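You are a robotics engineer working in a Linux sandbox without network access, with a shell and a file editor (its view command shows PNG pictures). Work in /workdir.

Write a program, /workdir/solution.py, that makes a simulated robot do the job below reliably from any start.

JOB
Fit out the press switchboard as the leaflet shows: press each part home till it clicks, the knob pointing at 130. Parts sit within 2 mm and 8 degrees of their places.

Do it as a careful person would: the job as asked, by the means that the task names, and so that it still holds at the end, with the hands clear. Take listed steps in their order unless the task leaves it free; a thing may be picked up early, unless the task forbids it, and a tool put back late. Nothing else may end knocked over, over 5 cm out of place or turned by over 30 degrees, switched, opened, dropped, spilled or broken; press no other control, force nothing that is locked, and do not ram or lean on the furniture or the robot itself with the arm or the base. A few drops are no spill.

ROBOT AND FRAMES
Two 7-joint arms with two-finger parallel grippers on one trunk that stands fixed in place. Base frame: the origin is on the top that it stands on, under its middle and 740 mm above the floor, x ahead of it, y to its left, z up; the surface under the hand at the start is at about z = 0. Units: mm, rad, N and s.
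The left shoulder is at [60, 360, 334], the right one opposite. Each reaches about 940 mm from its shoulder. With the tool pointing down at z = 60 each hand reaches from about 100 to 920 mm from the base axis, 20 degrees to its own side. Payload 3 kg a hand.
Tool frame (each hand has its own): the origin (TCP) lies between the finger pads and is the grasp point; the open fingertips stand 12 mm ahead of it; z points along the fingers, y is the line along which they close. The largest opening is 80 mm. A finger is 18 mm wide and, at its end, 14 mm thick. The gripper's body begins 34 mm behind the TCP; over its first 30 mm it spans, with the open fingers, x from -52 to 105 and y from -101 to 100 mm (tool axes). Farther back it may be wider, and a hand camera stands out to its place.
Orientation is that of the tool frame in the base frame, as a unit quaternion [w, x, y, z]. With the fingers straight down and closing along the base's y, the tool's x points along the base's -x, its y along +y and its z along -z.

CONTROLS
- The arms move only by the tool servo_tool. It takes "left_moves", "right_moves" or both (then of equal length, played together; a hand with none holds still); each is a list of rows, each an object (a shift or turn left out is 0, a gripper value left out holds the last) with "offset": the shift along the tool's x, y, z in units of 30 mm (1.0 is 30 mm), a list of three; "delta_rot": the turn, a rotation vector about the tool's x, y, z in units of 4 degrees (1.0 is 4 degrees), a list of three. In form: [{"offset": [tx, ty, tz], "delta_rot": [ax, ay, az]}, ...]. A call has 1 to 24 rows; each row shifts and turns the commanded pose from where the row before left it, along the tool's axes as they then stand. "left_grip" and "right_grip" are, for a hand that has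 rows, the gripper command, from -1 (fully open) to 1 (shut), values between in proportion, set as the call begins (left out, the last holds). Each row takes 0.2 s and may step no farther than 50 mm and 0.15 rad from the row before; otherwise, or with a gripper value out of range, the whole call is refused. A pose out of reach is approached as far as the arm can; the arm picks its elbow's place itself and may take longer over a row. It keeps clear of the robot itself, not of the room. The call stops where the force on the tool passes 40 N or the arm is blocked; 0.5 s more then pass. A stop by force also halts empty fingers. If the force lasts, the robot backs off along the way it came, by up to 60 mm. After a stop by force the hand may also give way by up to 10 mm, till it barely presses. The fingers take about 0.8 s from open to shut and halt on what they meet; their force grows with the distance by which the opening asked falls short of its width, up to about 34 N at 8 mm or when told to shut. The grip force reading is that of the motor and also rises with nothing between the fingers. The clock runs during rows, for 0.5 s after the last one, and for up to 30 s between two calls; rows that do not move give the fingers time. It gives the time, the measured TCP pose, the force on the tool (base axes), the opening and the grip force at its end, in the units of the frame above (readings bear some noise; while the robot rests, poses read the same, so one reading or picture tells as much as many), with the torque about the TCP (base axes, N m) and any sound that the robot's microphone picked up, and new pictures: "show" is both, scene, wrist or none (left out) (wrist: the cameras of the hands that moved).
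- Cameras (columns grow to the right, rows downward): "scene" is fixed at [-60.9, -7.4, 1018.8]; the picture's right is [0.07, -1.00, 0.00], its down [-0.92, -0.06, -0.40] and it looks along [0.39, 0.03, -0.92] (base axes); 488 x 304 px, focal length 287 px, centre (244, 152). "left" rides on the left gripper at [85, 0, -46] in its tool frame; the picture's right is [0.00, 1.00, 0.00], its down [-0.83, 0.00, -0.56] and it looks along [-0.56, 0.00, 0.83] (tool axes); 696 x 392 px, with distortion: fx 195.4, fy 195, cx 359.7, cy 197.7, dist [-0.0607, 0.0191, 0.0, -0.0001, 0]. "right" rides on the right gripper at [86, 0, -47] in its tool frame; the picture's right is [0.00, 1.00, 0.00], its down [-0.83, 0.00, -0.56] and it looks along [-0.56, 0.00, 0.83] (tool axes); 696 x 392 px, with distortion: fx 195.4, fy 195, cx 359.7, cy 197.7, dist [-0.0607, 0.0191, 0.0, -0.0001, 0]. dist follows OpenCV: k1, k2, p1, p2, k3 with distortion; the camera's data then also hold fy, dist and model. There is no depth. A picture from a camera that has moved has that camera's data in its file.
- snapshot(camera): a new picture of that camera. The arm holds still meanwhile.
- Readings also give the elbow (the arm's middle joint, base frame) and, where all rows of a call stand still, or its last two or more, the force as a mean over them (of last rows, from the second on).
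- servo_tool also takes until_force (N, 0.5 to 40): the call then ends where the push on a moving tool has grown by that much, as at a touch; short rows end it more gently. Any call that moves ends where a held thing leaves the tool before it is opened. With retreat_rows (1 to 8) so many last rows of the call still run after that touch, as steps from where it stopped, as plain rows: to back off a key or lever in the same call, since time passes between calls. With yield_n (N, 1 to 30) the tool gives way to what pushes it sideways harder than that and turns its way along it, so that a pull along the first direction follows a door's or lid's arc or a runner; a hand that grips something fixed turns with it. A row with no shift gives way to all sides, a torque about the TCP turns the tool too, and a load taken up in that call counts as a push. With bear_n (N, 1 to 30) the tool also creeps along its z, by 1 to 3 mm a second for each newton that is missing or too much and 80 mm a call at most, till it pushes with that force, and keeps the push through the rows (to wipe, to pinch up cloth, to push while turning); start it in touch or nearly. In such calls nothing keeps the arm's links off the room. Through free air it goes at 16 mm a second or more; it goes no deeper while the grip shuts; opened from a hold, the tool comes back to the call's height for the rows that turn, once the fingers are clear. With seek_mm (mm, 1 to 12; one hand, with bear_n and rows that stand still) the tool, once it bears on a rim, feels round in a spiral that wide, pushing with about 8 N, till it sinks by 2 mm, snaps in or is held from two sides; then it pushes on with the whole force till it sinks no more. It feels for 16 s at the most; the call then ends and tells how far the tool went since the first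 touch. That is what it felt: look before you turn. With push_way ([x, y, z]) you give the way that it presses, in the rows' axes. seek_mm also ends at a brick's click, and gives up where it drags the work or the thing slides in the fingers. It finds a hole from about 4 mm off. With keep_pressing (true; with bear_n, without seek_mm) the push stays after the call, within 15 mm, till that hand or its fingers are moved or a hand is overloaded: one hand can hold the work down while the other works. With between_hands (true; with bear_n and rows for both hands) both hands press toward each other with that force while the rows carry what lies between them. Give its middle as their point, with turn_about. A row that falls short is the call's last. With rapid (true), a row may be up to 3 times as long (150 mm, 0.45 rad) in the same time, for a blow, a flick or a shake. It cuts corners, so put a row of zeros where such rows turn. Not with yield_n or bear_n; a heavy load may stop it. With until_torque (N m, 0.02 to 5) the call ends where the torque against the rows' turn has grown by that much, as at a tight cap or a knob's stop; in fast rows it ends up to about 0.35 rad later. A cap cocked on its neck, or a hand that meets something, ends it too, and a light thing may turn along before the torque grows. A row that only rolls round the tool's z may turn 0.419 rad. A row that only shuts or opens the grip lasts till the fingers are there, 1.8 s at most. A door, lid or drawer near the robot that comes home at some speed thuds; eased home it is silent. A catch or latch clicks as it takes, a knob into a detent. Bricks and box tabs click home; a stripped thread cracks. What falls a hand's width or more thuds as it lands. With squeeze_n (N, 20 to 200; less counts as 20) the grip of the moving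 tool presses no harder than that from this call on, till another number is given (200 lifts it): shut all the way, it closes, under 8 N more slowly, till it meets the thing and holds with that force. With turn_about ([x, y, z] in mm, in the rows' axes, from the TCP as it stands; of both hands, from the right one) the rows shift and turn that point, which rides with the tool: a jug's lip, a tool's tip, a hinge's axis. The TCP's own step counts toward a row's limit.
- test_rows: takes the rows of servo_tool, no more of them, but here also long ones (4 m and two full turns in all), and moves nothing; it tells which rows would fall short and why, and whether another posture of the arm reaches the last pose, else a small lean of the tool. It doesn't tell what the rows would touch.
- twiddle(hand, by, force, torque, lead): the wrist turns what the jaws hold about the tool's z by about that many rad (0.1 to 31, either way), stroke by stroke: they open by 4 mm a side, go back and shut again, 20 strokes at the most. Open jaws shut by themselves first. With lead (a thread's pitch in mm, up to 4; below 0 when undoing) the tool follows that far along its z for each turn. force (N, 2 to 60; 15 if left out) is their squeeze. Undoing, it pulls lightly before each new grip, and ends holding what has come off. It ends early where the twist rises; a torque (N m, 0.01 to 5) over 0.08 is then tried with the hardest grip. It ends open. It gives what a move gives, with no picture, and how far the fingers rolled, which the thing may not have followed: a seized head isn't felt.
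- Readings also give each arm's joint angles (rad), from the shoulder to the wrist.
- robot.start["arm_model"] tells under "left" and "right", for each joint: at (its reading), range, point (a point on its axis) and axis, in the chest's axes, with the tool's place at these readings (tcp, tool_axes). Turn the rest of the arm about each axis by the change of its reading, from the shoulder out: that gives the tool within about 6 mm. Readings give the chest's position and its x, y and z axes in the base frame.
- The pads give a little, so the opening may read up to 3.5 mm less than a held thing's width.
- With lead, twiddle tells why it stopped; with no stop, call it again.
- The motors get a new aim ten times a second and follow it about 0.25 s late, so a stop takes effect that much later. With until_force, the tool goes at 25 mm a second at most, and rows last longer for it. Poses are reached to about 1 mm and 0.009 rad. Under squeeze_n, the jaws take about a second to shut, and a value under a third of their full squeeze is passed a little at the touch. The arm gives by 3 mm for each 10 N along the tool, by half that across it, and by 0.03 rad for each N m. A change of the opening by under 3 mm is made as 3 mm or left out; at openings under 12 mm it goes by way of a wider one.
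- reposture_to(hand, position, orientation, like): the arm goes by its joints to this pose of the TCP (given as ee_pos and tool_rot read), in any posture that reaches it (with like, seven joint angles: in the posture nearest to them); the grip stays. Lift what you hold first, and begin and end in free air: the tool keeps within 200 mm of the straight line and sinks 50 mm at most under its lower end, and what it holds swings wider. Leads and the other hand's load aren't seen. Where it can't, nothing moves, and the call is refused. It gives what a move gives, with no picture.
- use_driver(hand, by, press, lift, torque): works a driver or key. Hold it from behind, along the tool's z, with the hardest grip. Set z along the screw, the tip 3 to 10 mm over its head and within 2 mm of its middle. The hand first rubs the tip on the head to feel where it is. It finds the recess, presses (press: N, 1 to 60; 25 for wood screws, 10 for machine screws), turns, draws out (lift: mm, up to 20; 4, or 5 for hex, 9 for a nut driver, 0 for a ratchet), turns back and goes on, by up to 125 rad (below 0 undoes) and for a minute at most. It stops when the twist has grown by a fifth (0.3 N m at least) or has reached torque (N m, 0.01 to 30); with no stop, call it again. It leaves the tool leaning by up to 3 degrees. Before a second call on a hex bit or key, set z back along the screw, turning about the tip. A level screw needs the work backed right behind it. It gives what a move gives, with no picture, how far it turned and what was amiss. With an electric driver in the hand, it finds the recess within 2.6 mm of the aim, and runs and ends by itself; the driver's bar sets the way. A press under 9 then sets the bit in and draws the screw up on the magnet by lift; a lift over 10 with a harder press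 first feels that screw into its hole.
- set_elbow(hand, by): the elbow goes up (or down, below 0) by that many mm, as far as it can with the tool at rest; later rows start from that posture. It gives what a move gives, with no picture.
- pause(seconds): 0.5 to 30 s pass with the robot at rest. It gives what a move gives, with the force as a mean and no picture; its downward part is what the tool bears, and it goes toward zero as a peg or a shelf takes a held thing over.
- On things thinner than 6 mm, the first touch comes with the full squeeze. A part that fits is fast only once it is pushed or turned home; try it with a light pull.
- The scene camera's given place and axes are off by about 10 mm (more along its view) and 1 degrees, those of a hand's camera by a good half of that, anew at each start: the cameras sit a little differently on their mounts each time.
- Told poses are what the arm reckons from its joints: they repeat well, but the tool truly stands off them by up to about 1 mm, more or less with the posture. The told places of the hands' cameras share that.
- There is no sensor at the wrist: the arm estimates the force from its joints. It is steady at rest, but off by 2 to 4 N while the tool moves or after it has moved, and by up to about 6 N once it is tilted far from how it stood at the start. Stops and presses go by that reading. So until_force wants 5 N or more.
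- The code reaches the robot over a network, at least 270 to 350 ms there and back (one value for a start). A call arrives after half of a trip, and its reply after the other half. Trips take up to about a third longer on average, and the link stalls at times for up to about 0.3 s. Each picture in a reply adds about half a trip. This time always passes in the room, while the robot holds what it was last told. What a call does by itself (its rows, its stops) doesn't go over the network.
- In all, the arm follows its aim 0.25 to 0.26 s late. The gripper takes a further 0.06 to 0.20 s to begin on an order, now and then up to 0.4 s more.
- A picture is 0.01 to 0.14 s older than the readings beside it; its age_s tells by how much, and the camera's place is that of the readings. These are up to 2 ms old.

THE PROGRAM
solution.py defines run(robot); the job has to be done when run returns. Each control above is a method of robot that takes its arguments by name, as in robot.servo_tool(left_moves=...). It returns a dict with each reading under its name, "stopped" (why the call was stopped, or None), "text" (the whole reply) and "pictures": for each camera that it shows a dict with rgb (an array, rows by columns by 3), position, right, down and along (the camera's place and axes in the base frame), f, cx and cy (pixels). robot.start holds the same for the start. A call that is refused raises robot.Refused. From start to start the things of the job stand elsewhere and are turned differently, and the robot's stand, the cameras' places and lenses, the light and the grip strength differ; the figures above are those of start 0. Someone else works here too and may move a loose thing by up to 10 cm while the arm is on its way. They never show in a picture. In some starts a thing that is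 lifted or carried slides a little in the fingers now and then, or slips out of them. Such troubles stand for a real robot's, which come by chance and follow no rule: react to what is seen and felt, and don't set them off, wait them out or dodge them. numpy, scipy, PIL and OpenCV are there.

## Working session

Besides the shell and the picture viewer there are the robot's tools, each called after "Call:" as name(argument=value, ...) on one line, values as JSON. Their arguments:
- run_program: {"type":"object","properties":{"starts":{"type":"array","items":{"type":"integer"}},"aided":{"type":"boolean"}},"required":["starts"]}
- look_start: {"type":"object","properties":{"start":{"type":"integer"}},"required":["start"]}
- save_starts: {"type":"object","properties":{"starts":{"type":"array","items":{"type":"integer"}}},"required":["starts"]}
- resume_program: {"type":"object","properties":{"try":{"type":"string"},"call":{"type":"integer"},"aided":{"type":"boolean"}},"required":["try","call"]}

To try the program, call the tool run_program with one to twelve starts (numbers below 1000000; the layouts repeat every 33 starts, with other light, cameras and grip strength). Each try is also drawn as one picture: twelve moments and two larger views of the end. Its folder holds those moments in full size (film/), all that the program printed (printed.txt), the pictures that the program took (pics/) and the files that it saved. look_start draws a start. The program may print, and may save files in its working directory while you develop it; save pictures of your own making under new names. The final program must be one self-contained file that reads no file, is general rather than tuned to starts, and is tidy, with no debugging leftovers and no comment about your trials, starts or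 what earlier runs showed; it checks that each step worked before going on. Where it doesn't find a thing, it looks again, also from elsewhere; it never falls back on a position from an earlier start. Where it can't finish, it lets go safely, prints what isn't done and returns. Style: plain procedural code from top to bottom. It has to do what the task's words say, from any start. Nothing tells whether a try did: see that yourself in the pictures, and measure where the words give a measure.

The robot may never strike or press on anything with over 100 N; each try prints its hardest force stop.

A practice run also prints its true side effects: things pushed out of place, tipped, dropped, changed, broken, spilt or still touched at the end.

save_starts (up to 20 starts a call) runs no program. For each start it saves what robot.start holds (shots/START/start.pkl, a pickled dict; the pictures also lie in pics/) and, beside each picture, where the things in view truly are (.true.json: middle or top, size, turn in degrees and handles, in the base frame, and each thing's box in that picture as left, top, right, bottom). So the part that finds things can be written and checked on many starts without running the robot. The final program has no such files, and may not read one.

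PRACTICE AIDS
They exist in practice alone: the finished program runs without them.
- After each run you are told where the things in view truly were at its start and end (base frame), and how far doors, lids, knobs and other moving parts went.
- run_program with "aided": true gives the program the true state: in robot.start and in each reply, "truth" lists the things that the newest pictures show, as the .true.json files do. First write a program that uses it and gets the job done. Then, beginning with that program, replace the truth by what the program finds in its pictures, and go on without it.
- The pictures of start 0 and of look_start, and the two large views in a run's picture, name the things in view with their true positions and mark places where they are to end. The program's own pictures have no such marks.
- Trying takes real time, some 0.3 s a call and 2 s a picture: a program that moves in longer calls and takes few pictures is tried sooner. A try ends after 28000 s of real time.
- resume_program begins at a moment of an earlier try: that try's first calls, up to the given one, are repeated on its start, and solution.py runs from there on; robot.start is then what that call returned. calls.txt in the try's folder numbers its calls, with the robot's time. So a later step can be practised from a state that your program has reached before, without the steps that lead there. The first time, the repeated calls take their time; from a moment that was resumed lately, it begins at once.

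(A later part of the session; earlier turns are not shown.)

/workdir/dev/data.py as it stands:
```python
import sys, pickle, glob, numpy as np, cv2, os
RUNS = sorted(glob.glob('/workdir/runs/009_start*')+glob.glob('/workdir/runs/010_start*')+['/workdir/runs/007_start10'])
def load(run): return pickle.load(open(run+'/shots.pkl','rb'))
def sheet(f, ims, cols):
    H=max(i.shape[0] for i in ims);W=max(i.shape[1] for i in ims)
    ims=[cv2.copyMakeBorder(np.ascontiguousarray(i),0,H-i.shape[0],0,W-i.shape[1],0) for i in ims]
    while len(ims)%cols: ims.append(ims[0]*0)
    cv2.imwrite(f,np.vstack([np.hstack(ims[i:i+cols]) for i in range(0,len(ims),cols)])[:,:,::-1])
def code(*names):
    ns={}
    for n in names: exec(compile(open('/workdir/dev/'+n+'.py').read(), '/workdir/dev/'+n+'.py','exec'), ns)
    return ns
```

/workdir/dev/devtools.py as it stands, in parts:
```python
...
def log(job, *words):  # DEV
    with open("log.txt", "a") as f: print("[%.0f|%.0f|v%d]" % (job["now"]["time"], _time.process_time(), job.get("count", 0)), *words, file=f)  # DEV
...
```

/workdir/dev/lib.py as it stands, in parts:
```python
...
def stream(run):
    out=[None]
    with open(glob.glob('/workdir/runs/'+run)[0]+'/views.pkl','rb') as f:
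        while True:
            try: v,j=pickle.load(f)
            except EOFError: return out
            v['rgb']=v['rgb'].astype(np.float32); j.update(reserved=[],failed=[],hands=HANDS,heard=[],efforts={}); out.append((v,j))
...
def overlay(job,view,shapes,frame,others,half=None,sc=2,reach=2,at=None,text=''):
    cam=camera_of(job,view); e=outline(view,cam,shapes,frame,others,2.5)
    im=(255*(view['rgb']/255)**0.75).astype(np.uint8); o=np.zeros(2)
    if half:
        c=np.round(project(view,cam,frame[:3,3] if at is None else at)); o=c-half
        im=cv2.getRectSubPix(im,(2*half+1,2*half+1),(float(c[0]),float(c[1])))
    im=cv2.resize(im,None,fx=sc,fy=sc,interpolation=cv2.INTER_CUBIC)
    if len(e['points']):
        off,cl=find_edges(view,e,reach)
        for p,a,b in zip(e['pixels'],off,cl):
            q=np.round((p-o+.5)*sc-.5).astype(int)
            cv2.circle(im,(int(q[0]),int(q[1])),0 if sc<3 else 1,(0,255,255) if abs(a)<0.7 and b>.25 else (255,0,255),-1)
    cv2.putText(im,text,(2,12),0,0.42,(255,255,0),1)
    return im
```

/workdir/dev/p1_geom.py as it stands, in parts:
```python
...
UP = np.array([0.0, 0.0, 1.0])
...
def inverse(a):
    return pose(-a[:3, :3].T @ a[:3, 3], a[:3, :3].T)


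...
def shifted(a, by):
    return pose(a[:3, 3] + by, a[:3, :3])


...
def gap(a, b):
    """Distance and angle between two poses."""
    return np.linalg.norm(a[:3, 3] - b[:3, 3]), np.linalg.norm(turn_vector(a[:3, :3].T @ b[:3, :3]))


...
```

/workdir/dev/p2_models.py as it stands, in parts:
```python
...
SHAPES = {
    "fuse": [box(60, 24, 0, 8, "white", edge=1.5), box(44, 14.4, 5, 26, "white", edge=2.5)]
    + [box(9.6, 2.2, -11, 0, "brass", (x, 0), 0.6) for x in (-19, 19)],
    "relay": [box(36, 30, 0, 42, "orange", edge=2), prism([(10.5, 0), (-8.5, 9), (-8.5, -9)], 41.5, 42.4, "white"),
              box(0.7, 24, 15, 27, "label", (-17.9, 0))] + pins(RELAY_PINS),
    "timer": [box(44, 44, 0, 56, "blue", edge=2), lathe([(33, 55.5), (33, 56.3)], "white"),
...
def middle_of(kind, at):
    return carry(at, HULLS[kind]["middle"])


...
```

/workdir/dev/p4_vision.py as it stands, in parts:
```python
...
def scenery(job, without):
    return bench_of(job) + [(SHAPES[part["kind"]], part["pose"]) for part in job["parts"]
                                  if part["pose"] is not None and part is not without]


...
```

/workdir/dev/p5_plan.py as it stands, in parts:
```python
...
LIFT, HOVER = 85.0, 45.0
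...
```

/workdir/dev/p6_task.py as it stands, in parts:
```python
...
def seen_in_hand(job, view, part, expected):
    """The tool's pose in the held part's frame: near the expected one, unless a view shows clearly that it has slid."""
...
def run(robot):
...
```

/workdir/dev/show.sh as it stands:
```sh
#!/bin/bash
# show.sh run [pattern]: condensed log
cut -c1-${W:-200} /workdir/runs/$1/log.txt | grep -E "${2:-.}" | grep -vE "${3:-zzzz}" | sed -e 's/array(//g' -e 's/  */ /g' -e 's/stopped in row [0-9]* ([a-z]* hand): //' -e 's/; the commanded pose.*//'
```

```bash
cd /workdir; W=170 dev/show.sh 015_start9 . "still|board|carry|at lead|calibrated" | awk -F'[][|]' '$2>330' | cut -c1-190 | head -70
```

```text
[338|39|v49] refused left [0.01, -0.29, -1.02, 2.85, -0.66, 1.01, 0.41] [-0.87, -1.64, -1.64, 2.98, -1.19, 1.7, 0.74]
[357|39|v49] glide failed left None [-0.4 0.8 0.1] [-1. 1.6 -2.5]
[364|40|v50] measured fuse left 0.44 ([-278.5, 460. , 10.9]), [-0. , -1. , 0.3]), [131])
[364|45|v50] plans fuse ['left w44 cost 9.1 b42>c64 az90', 'left w60 cost 13.6 b10>b10 az180 lay [-227. -180. 13.] [-0. -1. 0.3] THEN left w44 cost 10.2 b38>c68 az90
[382|46|v51] at pick [-0.4 0.1 0.3] [ 0.1 0. -0.1] the force on the tool passed its limit at 40 N (the readings are from after the sto
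[385|46|v51] gripped 43.2 44.0 [4.7, 0.1, -0.1]
[387|46|v52] in hand 0.53 narrow 93 wide 98 [-0.6 0.1 1.4] [ 0. -0.8 -0.4]
[394|46|v52] swing stopped left [ 1.6 0.7 -1.4 2.7 1.9 1.6 -2.7] [1.646, 0.565, -1.436, 2.704, 1.787, 1.527, -2.658] stopped (left hand): the force on the tool passed
[410|47|v53] in hand 0.49 narrow -76 wide 88 [ 7.8 0.1 -0.1] [-1.2 9.8 -0.6]
[410|49|v53] replan left w44 cost 15.4 b42>b33 az92 lay [-280. 453. 13.] [-0. -1. 0.3] THEN left w44 cost 13.0 b42>c64 az90
[422|49|v54] in hand 0.60 narrow 140 wide 141 [-0.4 -0. 0.8] [ 0.2 -1.1 -0.3]
[426|49|v54] laid [ 0.2 -0.2 0.5] [ 0.4 0.1 -0. ] None
[440|50|v56] refused left [-0.3, -0.27, -0.9, 2.68, -1.29, 0.33, 0.62] [-0.03, -0.19, -1.94, 2.79, -2.77, -0.52, 1.06]
[454|51|v57] measured fuse left 0.49 ([-278.5, 459.7, 10.9]), [-0. , -1. , 0.3]), [164])
[454|57|v57] plans fuse ['left w44 cost 13.1 b42>c64 az90', 'left w60 cost 17.6 b10>b10 az180 lay [-227. -180. 13.] [-0. -1. 0.3] THEN left w44 cost 14.2 b38>c68 az9
[474|57|v58] at pick [-0.1 -0.3 0.3] [ 0.1 0.1 -0.2] None [2.8, 0.3, 0.7]
[477|57|v58] gripped 43.2 44.0 [3.1, -0.2, 0.9]
[479|57|v59] in hand 0.56 narrow 103 wide 103 [-1. 0.1 1.1] [ 0.2 -0.1 -0.5]
[490|58|v60] in hand 0.45 narrow 65 wide 68 [1.1 0.1 2.8] [-0.3 -3.3 0.1]
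[490|59|v60] replan left w44 cost 18.2 b42>b45 az60 lay [-284. 454. 13.] [-0. -1. 0.3] THEN none
[503|60|v61] in hand 0.51 narrow 85 wide 90 [0.3 0.1 3. ] [-0.2 -3.2 -0. ]
[507|60|v61] laid [0.9 0. 0.3] [ 0.1 -0.2 -0.1] None
[520|60|v63] refused left [-0.3, -0.25, -0.91, 2.69, -1.28, 0.31, 0.6] [0.04, -0.16, -2.03, 2.79, -2.71, -0.53, 0.98]
[536|61|v64] measured fuse left 0.53 ([-278.2, 460. , 10.8]), [-0. , -1. , 0.3]), [197])
[536|67|v64] plans fuse ['left w44 cost 17.1 b42>c64 az90', 'right w60 cost 19.7 c26>b48 az-30 lay [-280. 100. 26.] [-0. -0. 1.] THEN none']
[536|79|v64] clearing timer left w44 cost 1.7 b11>b12 az90 lay [-220. 20. 11.] [-0. -0. -1.] THEN right w44 cost 0.5 b0>c0 az-89
[568|79|v65] at pick [-0.2 0.3 0.4] [0.2 0.1 0.1] None [-0.6, 0.2, 0.6]
[571|79|v65] gripped 43.8 44.0 [-0.8, 0.1, 0.2]
[573|79|v66] in hand 0.48 narrow 87 wide 96 [-0.1 -0. -0.2] [ 0.9 -0.2 0. ]
[581|80|v67] in hand 0.46 narrow 79 wide 79 [-0.4 0.1 0.2] [-0.3 -0.1 0.2]
[584|80|v67] laid [-0.1 -0.1 0.6] [ 0. 0.2 -0. ] None
[606|81|v70] measured timer left 0.57 ([-219. , 18.1, 33.2]), [-0., 0., -1.]), [411, 339, 319, 307, 156, 131, 112, 111])
[606|87|v70] plans fuse ['left w60 cost 10.3 c14>c14 az-60 lay [-224. -174. 13.] [-0. -1. 0.3] THEN right w44 cost 7.3 b50>c56 az90', 'right w60 cost 9.9 c14>c14 az9
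[635|87|v71] at pick [-0.1 -0.1 -0.7] [ 0. -0.2 -0. ] None [2.4, -1.2, 3.4]
[638|87|v71] gripped 59.5 60.0 [2.2, -2.0, 2.0]
[640|87|v72] in hand 0.37 narrow 38 wide 42 [ 1.3 0.1 -0.3] [-0.1 -1.1 0.1]
[651|88|v73] in hand 0.48 narrow 91 wide 91 [-0.8 0. 0.5] [ 0.1 -0.8 -0.2]
[654|88|v73] laid [ 0.2 -0.2 1.2] [-0.1 -0.1 0.2] the force on the tool changed by as much as was asked
[674|89|v76] measured fuse right 0.60 ([ 39.6, -339.9, 23. ]), [ 0. , -1. , 0.3]), [290])
[674|92|v76] plans fuse ['left w60 cost 10.3 c14>c14 az-60 lay [-224. -174. 13.] [-0. -1. 0.3] THEN right w44 cost 7.3 b50>c56 az90', 'right w44 cost 5.2 b58>c48 az9
[694|92|v77] at pick [-0.1 -0.4 -0.4] [ 0.1 -0.1 0.2] None [1.3, -1.4, 5.0]
[697|92|v77] gripped 43.1 44.0 [2.0, -1.5, 4.0]
[699|93|v78] in hand 0.42 narrow 42 wide 58 [-0.1 0.1 -0.3] [-1. 9.3 -1.2]
[699|93|v79] in hand 0.42 narrow 57 wide 58 [ 0.1 -0. -0.1] [-0.1 0.2 -0. ]
[699|94|v79] replan right w44 cost 10.9 b58>b49 az-88 lay [ 40. -333. 25.] [-0. -1. 0.3] THEN right w44 cost 10.2 b50>c56 az90
[706|95|v80] in hand 0.40 narrow 48 wide 58 [ 0.4 -0. -0.4] [-0.1 -1.3 -0. ]
[710|95|v80] laid [ 1.1 -0.8 1.1] [-0.1 0.1 0.1] the force on the tool changed by as much as was asked
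[729|96|v83] measured fuse right 0.59 ([ 40.4, -341.8, 23.4]), [-0. , -1. , 0.3]), [284])
[729|102|v83] plans fuse ['left w60 cost 14.3 c14>c14 az-60 lay [-224. -174. 13.] [-0. -1. 0.3] THEN right w44 cost 11.3 b50>c56 az90', 'right w44 cost 9.1 b58>c48 a
[748|102|v84] at pick [-0. -0.4 -0.2] [ 0. 0.1 -0.1] None [1.8, -0.9, 4.0]
[751|102|v84] gripped 43.2 44.0 [2.1, -0.6, 4.2]
[753|103|v85] in hand 0.42 narrow 36 wide 56 [ 0.5 -0.1 -0.7] [-0.7 9.7 -1. ]
[753|103|v86] in hand 0.41 narrow 53 wide 54 [-0.1 0. 0.1] [-0. -0.3 -0.1]
[753|104|v86] replan right w44 cost 14.9 b58>b49 az-89 lay [ 40. -333. 25.] [-0. -1. 0.3] THEN right w44 cost 14.2 b50>c56 az90
[760|105|v87] in hand 0.49 narrow 58 wide 94 [-0.2 0.1 0.6] [ 0.3 -9.9 0.4]
[763|105|v87] laid [0.1 0.2 0.6] [-0. -0. -0.3] None
[782|106|v90] measured fuse right 0.57 ([ 39.5, -340. , 23.3]), [-0. , -1. , 0.3]), [274])
[782|111|v90] plans fuse ['left w44 cost 16.4 b42>c64 az90', 'right w44 cost 13.2 b58>c48 az90']
[800|111|v91] at pick [-0.1 -0.4 -0.8] [ 0.1 -0.2 -0.3] None [2.1, -1.4, 2.3]
[803|111|v91] gripped 43.2 44.0 [2.0, 0.6, 2.9]
[805|112|v92] in hand 0.04 narrow -106 wide -87 [-5.8 -0.4 1.3] [-0.3 1.7 0.4]
[805|112|v92] gave up fuse 6.1 False [ 403.1 -277.2 114.5] [] the held thing left the tool
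[824|113|v95] measured fuse right 0.04 ([ 39.8, -337.5, 11.1]), [ 0. , -0.9, 0.3]), [-170])
[842|113|v99] sightings fuse [[ 52.7, -443.6]), [-270.1, 214.7])]
[862|115|v102] measured fuse right 0.60 ([ 54.2, -445.2, 12.7]), [-0. , -0.7, -0.7]), [256])
[862|117|v102] plans fuse ['left w44 cost 16.4 b42>c64 az90', 'right w44 cost 1.7 b22>c20 az-90']
[878|117|v103] at pick [-0.1 0.6 0.2] [0.2 0.1 0.1] None [1.5, -1.2, 1.8]
[882|117|v103] gripped 43.4 44.0 [1.9, -0.8, 1.4]
[884|118|v104] in hand 0.35 narrow 25 wide 26 [ 1.8 0. -0.9] [-0. 1.8 -0. ]
[894|118|v105] in hand 0.49 narrow 80 wide 80 [ 0.6 0. -0.4] [ 0. -0. -0.1]
```

```bash
cd /workdir; export OMP_NUM_THREADS=1 OPENBLAS_NUM_THREADS=1; cat tmp/r3.py | head -30; python tmp/r3.py 015 | cut -c1-170 | head -40; grep -h "carry" runs/015*/log.txt | awk '{print $3}' | sort | uniq -c; grep -c "no path" runs/015*/log.txt
```

```text
import sys; sys.path.insert(0,'/workdir/dev')
from lib import *
seen=set()
for f in sorted(glob.glob('/workdir/runs/%s_*/log.txt'%sys.argv[1])):
    for l in open(f):
        m=re.search(r'(refused|no path) (\w+) (\[.*?\]) (\[.*?\])',l)
        if not m or m[4] in seen: continue
        seen.add(m[4]); hand=m[2]; q0,q=np.array(eval(m[3])),np.array(eval(m[4]))
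        out=[]
        for qq in (q[None],np.linspace(q0,q,15)):
            a=ball_places(hand,qq); b=ball_places(other(hand),PARKED)[0]
            d=(np.linalg.norm(a[:,:,None]-b[None,None],axis=3)-RADII[:,None]-RADII[None]).min(0)
            i,j=np.unravel_index(d.argmin(),d.shape)
            s=(np.linalg.norm(a[:,SELF_PAIRS[0]]-a[:,SELF_PAIRS[1]],axis=2)-RADII[SELF_PAIRS[0]]-RADII[SELF_PAIRS[1]]).min(0); k=s.argmin()
            out.append('other %.0f (%d/%d) self %.0f (%d/%d)'%(d.min(),LINK_OF[i],j,s[k],LINK_OF[SELF_PAIRS[0][k]],LINK_OF[SELF_PAIRS[1][k]]))
        print(f.split('/')[-2][4:],m[1],hand[0],q.round(1),tool_pose(hand,q)[:3,3].round(),' | '.join(out))
start0 refused l [1.2 0.6 0.  1.7 0.4 1.  1.8] [ 237. -270.  143.] other 50 (6/5) self 347 (0/3) | other 50 (6/5) self 345 (0/3)
start0 refused l [-1.4  0.9  1.6  3.  -0.8  1.3  0.7] [185. 276. 104.] other 447 (6/5) self 37 (0/6) | other 441 (6/5) self 37 (0/6)
start0 refused l [ 0.4 -0.2 -1.   3.  -2.3 -0.4  1.3] [283. 333. 144.] other 455 (1/9) self 33 (1/5) | other 308 (2/10) self 33 (1/5)
start0 refused l [ 1.1 -0.2 -0.9  2.8  1.   0.6 -1.8] [432. 226. 170.] other 463 (2/10) self 62 (1/4) | other 463 (2/10) self 53 (1/4)
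start0 refused l [-0.5  0.6  1.2  2.2 -2.1 -0.4  0.3] [346. -96. 323.] other 244 (6/5) self 246 (1/5) | other 244 (6/5) self 246 (1/5)
start0 refused r [ 0.2 -0.2 -0.   2.5 -1.4  0.2 -1.4] [ 569. -193.  314.] other 409 (2/11) self 177 (1/4) | other 409 (2/11) self 123 (1/6)
start10 refused r [-1.9 -0.2  0.8  2.1  1.9 -0.  -2.8] [ 277. -923.  491.] other 432 (2/11) self 316 (1/5) | other 432 (2/11) self 49 (0/6)
start12 refused l [ 0.9 -0.2 -0.3  2.5 -2.1 -0.1  0.1] [368.   6. 264.] other 305 (6/5) self 218 (1/5) | other 305 (6/5) self 132 (1/4)
start12 refused l [ 0.8 -0.1 -0.   2.6 -2.7 -0.4 -0.4] [234.  97. 163.] other 293 (4/9) self 144 (1/5) | other 264 (4/9) self 47 (0/6)
start12 refused l [ 0.6  0.8  0.5  1.8 -0.4  0.4 -0.4] [ 408. -248.   74.] other 201 (6/5) self 327 (0/3) | other 167 (6/5) self 142 (1/5)
start12 refused l [ 0.2  0.1  0.8  2.3  0.7  0.6 -1. ] [ 333. -139.  238.] other 173 (6/5) self 222 (1/4) | other 173 (6/5) self 138 (1/5)
start12 no path r [-0.4 -0.8  1.3  3.   0.9  1.4 -0.9] [ 198. -225.  131.] other 286 (3/11) self 55 (0/6) | other 257 (4/8) self 44 (0/6)
start16 refused l [ 1.1  0.7  0.1  1.6 -0.1  0.6  1.6] [ 332. -359.  176.] other 73 (6/5) self 348 (0/3) | other 73 (6/5) self 327 (1/4)
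start16 refused l [ 1.3  0.8 -0.1  1.5 -0.   0.5  1.9] [ 332. -389.  179.] other 60 (4/5) self 347 (0/3) | other 60 (4/5) self 347 (0/3)
start16 refused l [ 1.   1.1  0.5  0.9 -0.5  1.1  1.6] [ 343. -409.  182.] other 80 (4/5) self 344 (0/3) | other 73 (4/5) self 344 (0/3)
start16 no path r [-2.   0.8  1.   2.8 -2.5 -0.2  0.5] [ 313. -364.  123.] other 494 (1/8) self 34 (1/5) | other 491 (1/8) self 34 (1/5)
start16 no path r [ 1.6  0.5 -0.6  2.8  2.1 -0.5 -0. ] [ 316. -351.  126.] other 233 (2/11) self 63 (0/6) | other 233 (2/11) self 63 (0/6)
start16 refused r [-0.8 -0.6  0.   2.9 -2.7 -0.  -1.3] [ 321. -567.  263.] other 335 (2/11) self 60 (1/5) | other 335 (2/11) self 60 (1/5)
start4 refused l [ 0.9 -0.1 -0.3  2.5  1.7  0.2  0.8] [524. 106. 262.] other 386 (3/10) self 169 (1/4) | other 386 (3/10) self 57 (1/5)
start4 refused l [ 1.3  0.2 -0.2  2.8 -2.6 -0.3 -3. ] [ 78. 180.  64.] other 261 (4/9) self 39 (0/6) | other 181 (6/5) self 39 (0/6)
start4 refused l [-1.4  0.6  1.6  2.9 -1.4  1.1 -3.2] [304. 308.  75.] other 455 (5/5) self 65 (1/4) | other 284 (5/5) self 65 (1/4)
start4 refused r [-0.5  0.1  0.1  2.8  0.2  0.4 -2.8] [ 369. -464.   65.] other 469 (2/11) self 150 (1/4) | other 410 (2/11) self 118 (1/4)
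start4 refused r [ 2.3  0.4 -1.2  2.5 -2.2  0.3 -3.3] [314.  39. 127.] other 207 (6/4) self 132 (1/4) | other 172 (6/4) self 49 (1/4)
start6 refused l [-0.9  0.2  0.9  2.3  0.8  1.1  0.3] [545. 231. 230.] other 470 (2/10) self 211 (1/4) | other 347 (6/5) self 165 (1/5)
start6 refused l [-0.6  0.   0.3  2.8  0.8  0.5  0.5] [363. 413.  75.] other 453 (2/10) self 96 (1/4) | other 312 (3/10) self 84 (1/4)
start6 refused l [-1.   0.3 -0.6  2.8 -2.7 -0.3 -0.5] [ 85. 532.  63.] other 485 (1/9) self 53 (0/6) | other 449 (2/10) self 53 (0/6)
start6 refused r [-1.1  0.4  1.7  2.6  0.1  0.5 -0.5] [403. -68. 184.] other 360 (6/4) self 164 (1/4) | other 360 (6/4) self 164 (1/4)
start6 refused l [-0.1  0.3 -0.3  2.5 -2.5 -0.4 -1.4] [361. 423.  74.] other 453 (1/9) self 175 (0/6) | other 311 (6/5) self 175 (0/6)
start6 refused l [-1.2 -0.2  1.4  2.6 -2.5 -0.4 -0.1] [356. 233. 155.] other 336 (2/10) self 104 (1/5) | other 336 (2/10) self 104 (1/5)
start6 refused l [-1.2  0.7  0.9  2.8 -2.2 -0.3  0.3] [315. 201. 124.] other 495 (1/9) self 77 (1/5) | other 424 (2/10) self 56 (1/4)
start6 refused l [-0.5  0.1  0.4  2.2 -2.1 -0.4 -0. ] [577. 260. 281.] other 450 (2/10) self 268 (1/5) | other 450 (2/10) self 98 (0/6)
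start6 refused l [-0.9  0.7  1.3  2.3 -2.6 -0.4  0.3] [421.  77. 238.] other 430 (6/5) self 201 (1/5) | other 424 (2/10) self 199 (1/5)
start6 refused l [-1.   0.4  0.9  2.5  2.5 -0.3 -2.8] [371. 419.  75.] other 484 (1/9) self 140 (0/6) | other 433 (2/10) self 140 (0/6)
start6 refused l [-1.2 -0.2  1.4  2.6 -2.4 -0.4 -0.2] [351. 233. 150.] other 334 (2/10) self 99 (1/5) | other 334 (2/10) self 99 (1/5)
start6 refused l [-1.2  0.7  0.9  2.8 -2.1 -0.3  0.2] [319. 200. 127.] other 496 (1/9) self 76 (1/5) | other 306 (2/10) self 76 (1/5)
start7 refused l [ 1.3  0.6 -0.1  1.7 -0.1  0.4  1.9] [ 335. -337.  178.] other 78 (6/5) self 343 (0/3) | other 78 (6/5) self 338 (1/4)
start7 refused r [-0.1 -0.7  0.4  2.8 -2.2 -0.2 -0.6] [ 371. -188.  297.] other 380 (3/11) self 81 (1/5) | other 359 (2/11) self 73 (1/4)
start7 refused r [ 0.3 -0.1 -1.4  2.5 -2.4 -0.4  1.5] [ 348. -614.  214.] other 463 (1/8) self 135 (1/4) | other 462 (1/8) self 104 (1/4)
start9 refused l [-0.9 -1.6 -1.6  3.  -1.2  1.7  0.7] [ 40. 556. 132.] other 379 (2/9) self 48 (0/6) | other 379 (2/9) self 48 (0/6)
start9 refused l [-0.  -0.2 -1.9  2.8 -2.8 -0.5  1.1] [ 87. 554. 135.] other 453 (1/9) self 21 (1/6) | other 453 (1/9) self 21 (1/6)
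     52 False
     67 True
runs/015_start0/log.txt:0
runs/015_start10/log.txt:0
runs/015_start12/log.txt:1
runs/015_start16/log.txt:6
runs/015_start4/log.txt:0
runs/015_start6/log.txt:0
runs/015_start7/log.txt:0
runs/015_start9/log.txt:0
```

```bash
cd /workdir; export OMP_NUM_THREADS=1 OPENBLAS_NUM_THREADS=1; grep -i refus runs/015_start6/calls.txt | head -3; W=150 dev/show.sh 015_start12 . "still|board" | grep -B7 "replan none" | head -8; cat > tmp/ih.py <<'E'
import sys; sys.path.insert(0,'/workdir/dev')
from lib import *
def chain(run,v0,kind,n):
    S=stream(run); ims=[]
    job=S[v0][1]; view=S[v0+1][0]
    part=min([p for p in job['parts'] if p['kind']==kind and p['pose'] is not None],key=lambda p:gap(p['pose'],view['tool'])[0])
    g0=g=inverse(part['pose'])@shifted(view['tool'],-LIFT*UP)
    for v in range(v0+1,v0+1+n):
        view,job=S[v]; p={'kind':kind}
        g=seen_in_hand(job,view,p,g)
        ims.append(np.vstack([overlay(job,view,SHAPES[kind],view['tool']@inverse(x),scenery(job,p),half=70,sc=2,at=middle_of(kind,view['tool']@inverse(g0)),text='%s v%d %s'%(run[4:],v,t)) for x,t in ((g0,'planned'),(g,'fit'))]))
    return ims
if __name__=='__main__':
    a=sys.argv[1:]
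    ims=sum([chain(a[i],int(a[i+1]),a[i+2],int(a[i+3])) for i in range(0,len(a),4)],[])
    cv2.imwrite('/workdir/tmp/o.png',cv2.cvtColor(np.hstack(ims),cv2.COLOR_RGB2BGR))
E
python tmp/ih.py 015_start9 84 fuse 3 015_start12 75 "red lamp" 2
```

```text
[662|57|v75] in hand 0.37 narrow 12 wide 23 [ 0.9 0. -0.2] [-0. -0.6 -0. ]
[662|57|v75] carry True [[211.0, -163.0, 184.0], [232.0, -91.0, 184.0], [253.0, -18.0, 184.0], [275.0, 54.0, 184.0], [296.0, 127.0, 184.0], [317.0, 
[672|57|v76] in hand 0.56 narrow 11 wide 31 [4. 0.1 0.7] [-0.2 16.8 -0.5]
[676|57|v76] at lead [-0.4 -0.5 1.2] [-0.1 0.1 -0. ] None
[690|57|v76] pushed [-1.9 -8.3 9.1] [-0.7 -4.3 -0.8] [] it sank and bears again, or is held from two sides; the comm
[692|58|v76] carry False [[624.0, 271.0, 339.0], [481.0, 104.0, 202.0], [501.0, 33.0, 253.0], [153.0, 4.0, 266.0], [317.0, 198.0, 123.0]]
[703|58|v77] in hand 0.55 narrow 3 wide 31 [ 8.2 0.3 -6.9] [ 0.6 -10.9 2.3]
[703|58|v77] replan none
  in hand 0.41 narrow 35 wide 54 [ 0.76 -1.03  0.35] [-1.11  9.69 -0.38]
  in hand 0.41 narrow 53 wide 53 [-0.07 -0.02  0.07] [-0.05 -0.2  -0.05]
  in hand 0.44 narrow 58 wide 72 [0.04 0.08 0.49] [-0.34 -9.63 -0.09]Traceback (most recent call last):
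  File "/workdir/tmp/ih.py", line 15, in <module>
    ims=sum([chain(a[i],int(a[i+1]),a[i+2],int(a[i+3])) for i in range(0,len(a),4)],[])
             ~~~~~^^^^^^^^^^^^^^^^^^^^^^^^^^^^^^^^^^^^^
  File "/workdir/tmp/ih.py", line 6, in chain
    part=min([p for p in job['parts'] if p['kind']==kind and p['pose'] is not None],key=lambda p:gap(p['pose'],view['tool'])[0])
ValueError: min() iterable argument is empty
```

View /workdir/tmp/o.png

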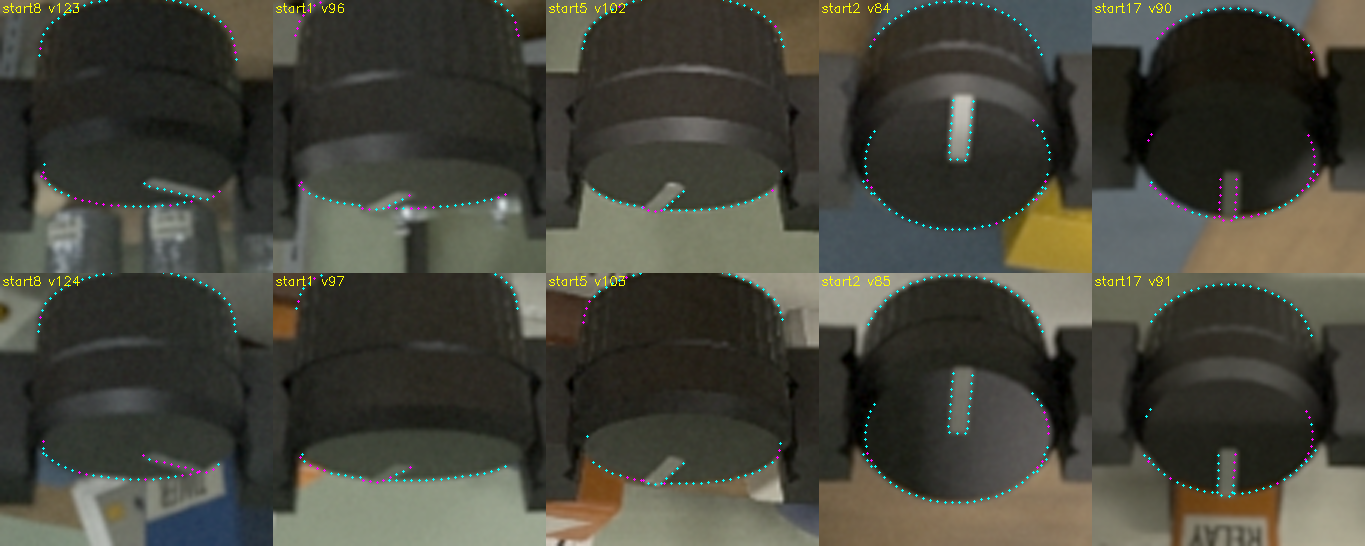

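```bash
cd /workdir; export OMP_NUM_THREADS=1 OPENBLAS_NUM_THREADS=1; W=250 dev/show.sh 015_start12 "plans red" | head -2; python tmp/ih.py 015_start9 84 fuse 3 015_start12 74 "red lamp" 3 | tail -3
```

```text
[644|57|v73] plans red lamp ['left w21 cost 4.9 c22>b72 az82']
[757|79|v80] plans red lamp ['right w21 cost 2.7 c14>b4 az-165']
  in hand 0.47 narrow 10 wide 23 [ 4.02 -0.58  1.  ] [ 0.02 16.15 -0.22]
  in hand 0.56 narrow 31 wide 32 [ 0.3  -0.03 -0.32] [-0.05  0.2  -0.06]
  in hand 0.55 narrow 6 wide 31 [ 8.4   0.28 -7.06] [  0.6  -10.97   2.27]
```

View /workdir/tmp/o.png

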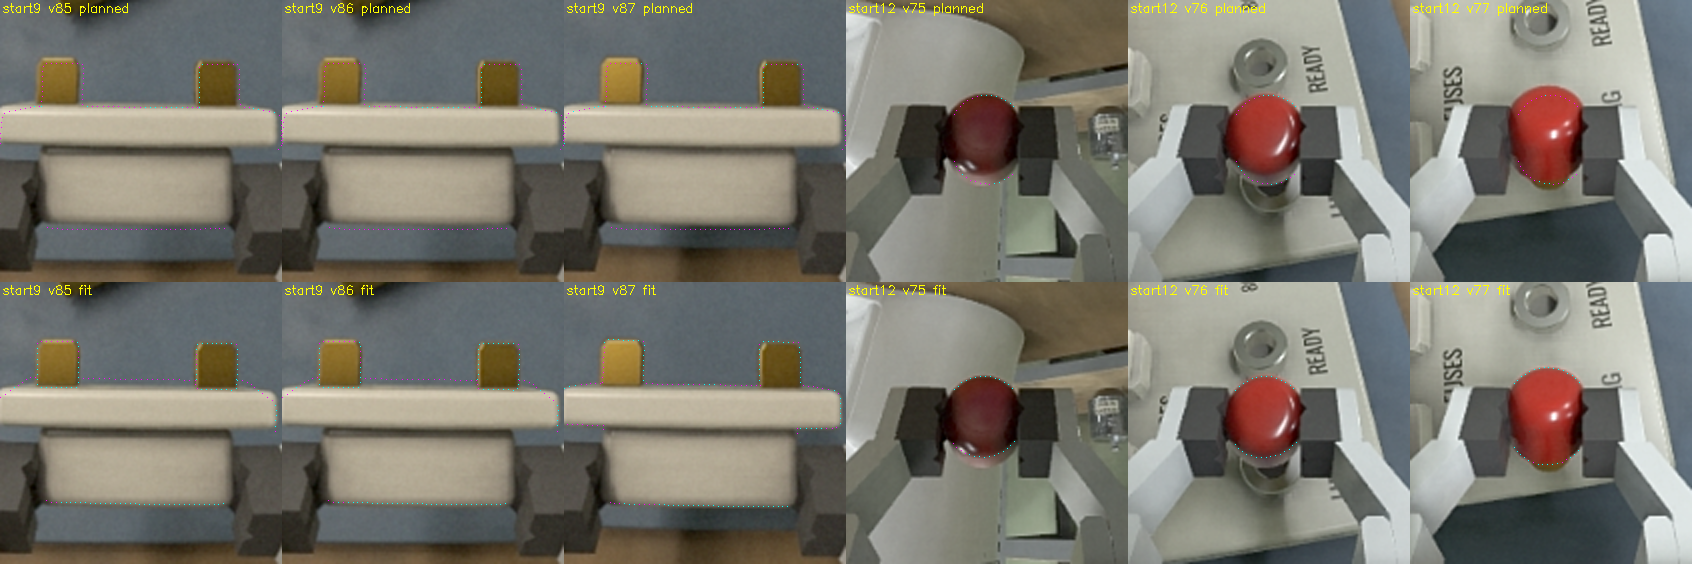

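```bash
cd /workdir; export OMP_NUM_THREADS=1 OPENBLAS_NUM_THREADS=1; cat > tmp/ih2.py <<'E'
import re,glob,numpy as np
n=0
for f in sorted(glob.glob('/workdir/runs/01[3-9]_*/log.txt')):
    kind='';k=0
    for l in open(f):
        m=re.search(r'(plans|clearing) (red|green|\w+)',l)
        if m: kind=m[2]
        if 'gripped' in l: k=0
        m=re.search(r'v(\d+)\]\s+in hand (\S+) narrow (\S+) wide (\S+) \[(.*?)\] \[(.*?)\]',l)
        if m:
            n+=1;k+=1
            t=np.array(m[5].split(),float);r=np.array(m[6].split(),float)
            if float(m[4])-12>float(m[3]) and float(m[2])>.27: print(f.split('/')[-2].replace('start',''),'v'+m[1],kind,k,m[2],m[3],m[4],'t %.1f %.1f r %.1f'%(t[0],t[2],r[1]),end=' | ')
print(n)
E
python tmp/ih2.py
```

```text
013_1 v45 fuse 2 0.42 -33 53 t 1.3 3.7 r -4.0 | 013_1 v53 fuse 1 0.57 99 117 t -0.1 0.4 r -0.8 | 013_17 v38 fuse 1 0.34 5 18 t -0.4 -1.3 r 1.5 | 013_17 v49 fuse 2 0.45 40 60 t 0.2 -0.5 r -2.8 | 013_17 v51 fuse 1 0.35 -14 20 t -4.7 4.0 r 11.5 | 013_17 v52 fuse 2 0.29 -60 2 t 5.1 6.4 r 14.6 | 013_17 v60 relay 1 0.47 -43 67 t -0.3 0.8 r 1.9 | 013_17 v61 relay 2 0.59 94 111 t -0.7 0.1 r -1.3 | 013_17 v84 red 1 0.56 28 48 t -0.7 0.8 r -2.0 | 013_17 v85 red 2 0.44 12 25 t -1.2 0.8 r -5.7 | 013_2 v48 fuse 1 0.40 -12 29 t 1.9 6.0 r 1.5 | 013_2 v49 fuse 2 0.57 -10 37 t -1.1 -8.3 r -2.0 | 013_2 v57 red 1 0.55 15 34 t 3.6 -0.8 r 11.2 | 013_3 v383 fuse 1 0.35 -90 26 t 2.5 3.4 r -2.5 | 013_3 v384 fuse 2 0.32 -4 13 t -3.3 1.9 r -2.0 | 013_3 v393 fuse 1 0.33 -11 18 t -4.2 3.7 r -2.2 | 013_3 v399 fuse 1 0.56 44 142 t -5.2 5.0 r -3.5 | 014_0 v78 fuse 2 0.36 10 31 t -6.2 2.8 r -0.4 | 014_0 v83 fuse 1 0.28 -24 -4 t 3.3 -3.5 r -7.3 | 014_0 v84 fuse 2 0.59 118 135 t -2.6 2.8 r 7.2 | 014_1 v39 fuse 1 0.37 -19 21 t -0.8 5.4 r -4.0 | 014_1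 v40 fuse 2 0.42 -13 22 t 2.6 -9.3 r 3.8 | 014_4 v45 fuse 1 0.32 -5 15 t 0.3 -1.8 r -3.7 | 014_4 v76 fuse 2 0.30 -15 5 t 2.6 -3.3 r -9.8 | 014_4 v81 fuse 1 0.31 -25 9 t -4.6 2.1 r -3.4 | 014_4 v88 fuse 2 0.31 -17 9 t 2.6 -3.2 r -9.3 | 014_4 v105 fuse 1 0.31 -10 9 t 1.4 -2.5 r -5.8 | 014_4 v106 fuse 2 0.65 139 152 t -0.9 1.6 r 7.4 | 014_5 v38 fuse 1 0.33 -0 13 t 0.1 1.3 r 4.9 | 014_5 v75 timer 1 0.67 163 197 t -1.3 0.2 r 0.2 | 014_6 v39 fuse 1 0.51 22 64 t -3.6 7.7 r 13.3 | 014_6 v40 fuse 2 0.36 7 24 t 6.0 -7.4 r 2.2 | 014_6 v62 fuse 1 0.63 35 110 t -1.0 4.5 r 15.2 | 014_6 v75 fuse 2 0.38 22 43 t -2.7 1.6 r -7.7 | 014_6 v87 fuse 2 0.31 -9 11 t 9.1 -7.5 r -12.6 | 014_6 v122 fuse 1 0.44 57 72 t 1.4 -0.3 r -0.3 | 014_7 v73 fuse 2 0.32 -7 14 t 2.1 -2.1 r -6.9 | 014_8 v43 fuse 2 0.47 47 60 t -0.1 0.7 r 4.5 | 014_8 v101 knob 2 0.31 -15 10 t 1.0 4.1 r 12.1 | 014_8 v102 knob 3 0.38 4 34 t -1.9 -3.7 r -12.5 | 014_8 v134 cover 1 0.63 95 108 t -2.2 1.0 r -5.0 | 015_0 v42 timer 1 0.55 71 87 t -1.3 -0.1 r -1.4 | 015_0 v90 green 2 0.47 26 39 t 0.2 2.8 r 4.7 | 015_10 v119 fuse 1 0.44 -77 63 t 1.8 8.7 r 3.6 | 015_12 v41 fuse 2 0.40 2 30 t -8.0 6.2 r 23.4 | 015_12 v42 fuse 3 0.31 -27 9 t 5.5 9.6 r 6.4 | 015_12 v56 fuse 1 0.31 -24 8 t 2.9 7.0 r 3.3 | 015_12 v57 fuse 2 0.60 -11 38 t -5.5 -4.5 r -1.0 | 015_12 v76 red 2 0.56 11 31 t 4.0 0.7 r 16.8 | 015_12 v77 red 3 0.55 3 31 t 8.2 -6.9 r -10.9 | 015_16 v40 fuse 2 0.36 7 30 t -1.0 0.9 r -12.2 | 015_16 v41 fuse 3 0.43 31 50 t -0.0 0.1 r 8.5 | 015_16 v44 fuse 2 0.40 -42 36 t -2.4 0.3 r 0.3 | 015_16 v106 cover 1 0.60 78 94 t -2.5 2.2 r -4.4 | 015_16 v107 cover 2 0.54 58 74 t 0.1 0.5 r 3.7 | 015_4 v45 fuse 1 0.45 55 68 t 0.9 -0.0 r -0.6 | 015_6 v39 fuse 1 0.52 23 66 t -0.5 6.3 r 18.8 | 015_6 v40 fuse 2 0.33 -5 17 t -7.4 14.9 r 18.6 | 015_6 v41 fuse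 3 0.40 7 35 t 3.1 -12.6 r -23.0 | 015_6 v42 fuse 4 0.38 -61 27 t -1.3 -2.8 r 10.7 | 015_6 v64 fuse 2 0.37 9 24 t 10.3 9.4 r 6.0 | 015_6 v65 fuse 3 0.53 -19 31 t -8.1 -7.6 r 5.8 | 015_6 v78 fuse 2 0.47 52 68 t 0.9 -0.9 r -0.2 | 015_6 v80 relay 1 0.61 73 106 t 0.9 1.3 r 3.0 | 015_9 v40 fuse 2 0.31 -44 8 t -9.1 2.1 r 7.0 | 015_9 v53 fuse 2 0.49 -76 88 t 7.8 -0.1 r 9.8 | 015_9 v78 fuse 1 0.42 42 58 t -0.1 -0.3 r 9.3 | 015_9 v85 fuse 1 0.42 36 56 t 0.5 -0.7 r 9.7 | 015_9 v87 fuse 3 0.49 58 94 t -0.2 0.6 r -9.9 | 490
```

```bash
cd /workdir; export OMP_NUM_THREADS=1 OPENBLAS_NUM_THREADS=1; sed -i 's/half=70,sc=2/half=80,sc=1.5/' tmp/ih.py; sed -i 's/cv2.circle(im,(int(q\[0\]),int(q\[1\])),0 if sc<3 else 1/cv2.circle(im,(int(q[0]),int(q[1])),1/' dev/lib.py; python tmp/ih.py 015_start6 38 fuse 2 015_start12 39 fuse 2  015_start12 55 fuse 2 013_start17 50 fuse 1 | tail -7;  for x in "015_start6 v38" "015_start12 v39" "015_start12 v55" "013_start17 v50"; do set -- $x; grep -B4 "$2\]   gripped" runs/$1/log.txt | grep -E "plans|gripped" | cut -c1-200; done
```

```text
  in hand 0.52 narrow 23 wide 66 [-1.02  0.06  5.91] [ 1.07 18.78  0.88]
  in hand 0.33 narrow -5 wide 15 [-1.92  0.83 -3.73] [-0.12 -8.86  0.09]
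  in hand 0.51 narrow 59 wide 63 [-1.13 -0.38 -0.31] [-0.    2.6  -0.32]
  in hand 0.40 narrow 10 wide 30 [-6.23 -0.35  5.3 ] [-0.21 24.04  0.03]
  in hand 0.31 narrow -24 wide 8 [3.2  0.11 6.7 ] [0.11 3.46 0.17]
  in hand 0.61 narrow -9 wide 36 [-6.06 -0.37 -2.79] [-0.31  2.04 -0.29]
  in hand 0.35 narrow -15 wide 19 [-4.64  0.23  4.71] [-1.25 12.08 -1.66]
[222|24|v38]   gripped 59.5 60.0 [-0.3, 0.2, 0.2]
[208|25|v38] plans fuse ['right w60 cost 9.6 b24>c40 az-60 lay [  43. -346.   29.] [-0.   0.9  0.4] THEN left w44 cost 4.8 b42>c64 az90', 'left w60 cost 8.3 c10>c10 az-30 lay [-286.  104.   13.] [-0. 
[233|25|v39]   gripped 59.5 60.0 [-0.1, 1.3, -0.2]
[439|40|v55]   gripped 43.2 44.0 [-2.0, 0.8, -1.4]
[391|38|v49] plans fuse ['left w60 cost 7.8 c10>c10 az-30 lay [-286.  204.   13.] [-0.  -1.   0.3] THEN left w44 cost 4.6 b50>c56 az90']
[418|38|v50]   gripped 59.5 60.0 [0.9, 0.6, -0.2]
```

View /workdir/tmp/o.png

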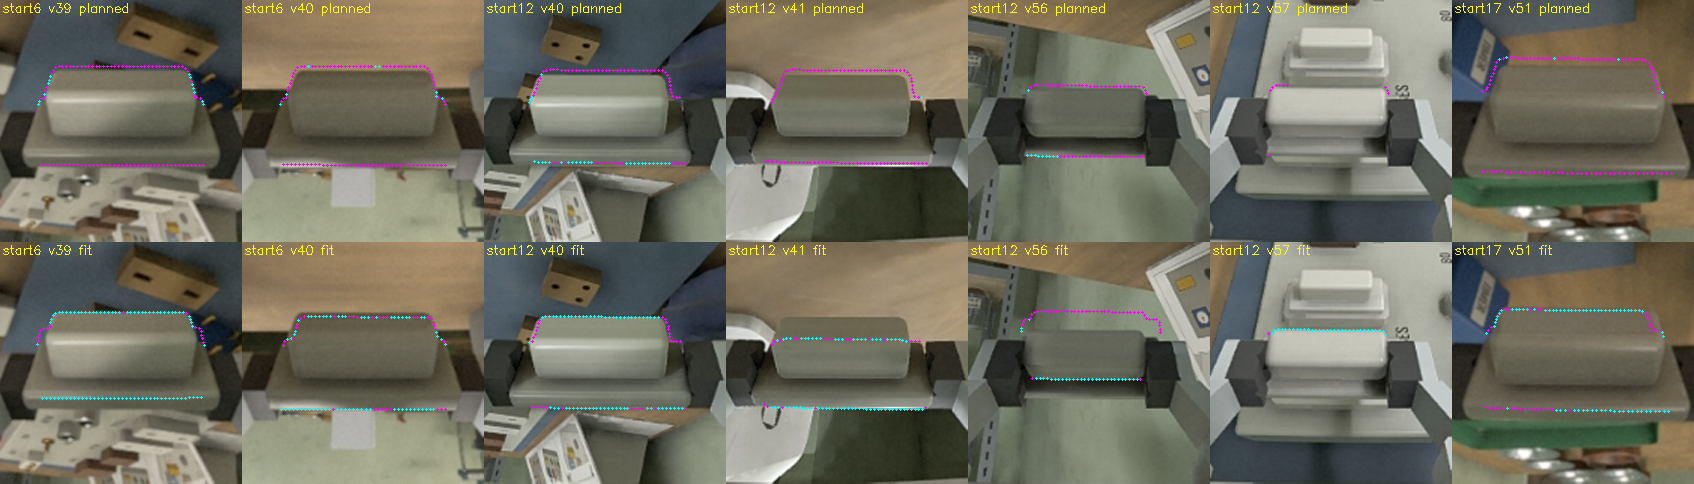

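```bash
cd /workdir; export OMP_NUM_THREADS=1 OPENBLAS_NUM_THREADS=1; sed -i "s/^        v=int(re.search/        if l[0]!='[' or '|v' not in l: continue\n        v=int(re.search/" tmp/ih3.py; python tmp/ih3.py 2>&1 | tail -3; python tmp/ih4.py
```

```text
88
fuse 29
  plan       median 1.0 p90 2.4 max 5.4  share min 0.00 p10 0.00 med 0.00
  used       median 1.0 p90 2.0 max 2.4  share min 0.00 p10 0.00 med 0.00
  narrow     median 1.2 p90 2.3 max 5.4  share min 0.22 p10 0.37 med 0.45
  tight      median 1.2 p90 2.4 max 5.4  share min 0.19 p10 0.37 med 0.44
  free       median 1.2 p90 2.2 max 5.4  share min 0.22 p10 0.42 med 0.50
  freetight  median 1.2 p90 2.4 max 5.4  share min 0.20 p10 0.41 med 0.49
relay 11
  plan       median 0.9 p90 2.0 max 2.6  share min 0.00 p10 0.00 med 0.00
  used       median 1.8 p90 3.0 max 3.0  share min 0.00 p10 0.00 med 0.00
  narrow     median 1.4 p90 2.4 max 2.5  share min 0.43 p10 0.45 med 0.55
  tight      median 1.3 p90 2.1 max 2.7  share min 0.40 p10 0.43 med 0.54
  free       median 1.4 p90 2.3 max 2.5  share min 0.45 p10 0.46 med 0.56
  freetight  median 1.1 p90 2.1 max 2.7  share min 0.43 p10 0.44 med 0.54
timer 12
  plan       median 0.9 p90 1.6 max 4.9  share min 0.00 p10 0.00 med 0.00
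  used       median 0.8 p90 1.7 max 2.8  share min 0.00 p10 0.00 med 0.00
  narrow     median 1.0 p90 3.0 max 3.3  share min 0.34 p10 0.38 med 0.44
  tight      median 0.9 p90 2.4 max 4.3  share min 0.33 p10 0.33 med 0.43
  free       median 1.0 p90 3.0 max 3.3  share min 0.39 p10 0.42 med 0.47
  freetight  median 0.9 p90 2.4 max 4.3  share min 0.38 p10 0.42 med 0.46
lamp 18
  plan       median 0.9 p90 2.3 max 2.8  share min 0.00 p10 0.00 med 0.00
  used       median 1.2 p90 2.2 max 2.3  share min 0.00 p10 0.00 med 0.00
  narrow     median 0.9 p90 2.4 max 3.3  share min 0.17 p10 0.32 med 0.41
  tight      median 1.0 p90 2.3 max 2.6  share min 0.14 p10 0.23 med 0.37
  free       median 1.0 p90 2.4 max 2.4  share min 0.19 p10 0.36 med 0.42
  freetight  median 1.0 p90 2.4 max 2.5  share min 0.18 p10 0.25 med 0.40
knob 9
  plan       median 1.0 p90 1.3 max 1.6  share min 0.00 p10 0.00 med 0.00
  used       median 1.4 p90 3.1 max 3.5  share min 0.00 p10 0.00 med 0.00
  narrow     median 1.7 p90 2.6 max 3.3  share min 0.48 p10 0.51 med 0.57
  tight      median 1.3 p90 1.7 max 2.6  share min 0.47 p10 0.49 med 0.54
  free       median 1.7 p90 2.6 max 3.3  share min 0.49 p10 0.53 med 0.59
  freetight  median 1.3 p90 1.7 max 2.6  share min 0.47 p10 0.50 med 0.55
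cover 9
  plan       median 1.1 p90 2.3 max 2.6  share min 0.00 p10 0.00 med 0.00
  used       median 0.6 p90 1.4 max 3.3  share min 0.00 p10 0.00 med 0.00
  narrow     median 1.0 p90 2.0 max 2.7  share min 0.40 p10 0.48 med 0.55
  tight      median 1.0 p90 2.4 max 2.6  share min 0.40 p10 0.45 med 0.51
  free       median 1.0 p90 2.0 max 2.7  share min 0.44 p10 0.48 med 0.57
  freetight  median 1.0 p90 2.4 max 2.6  share min 0.44 p10 0.46 med 0.54
```

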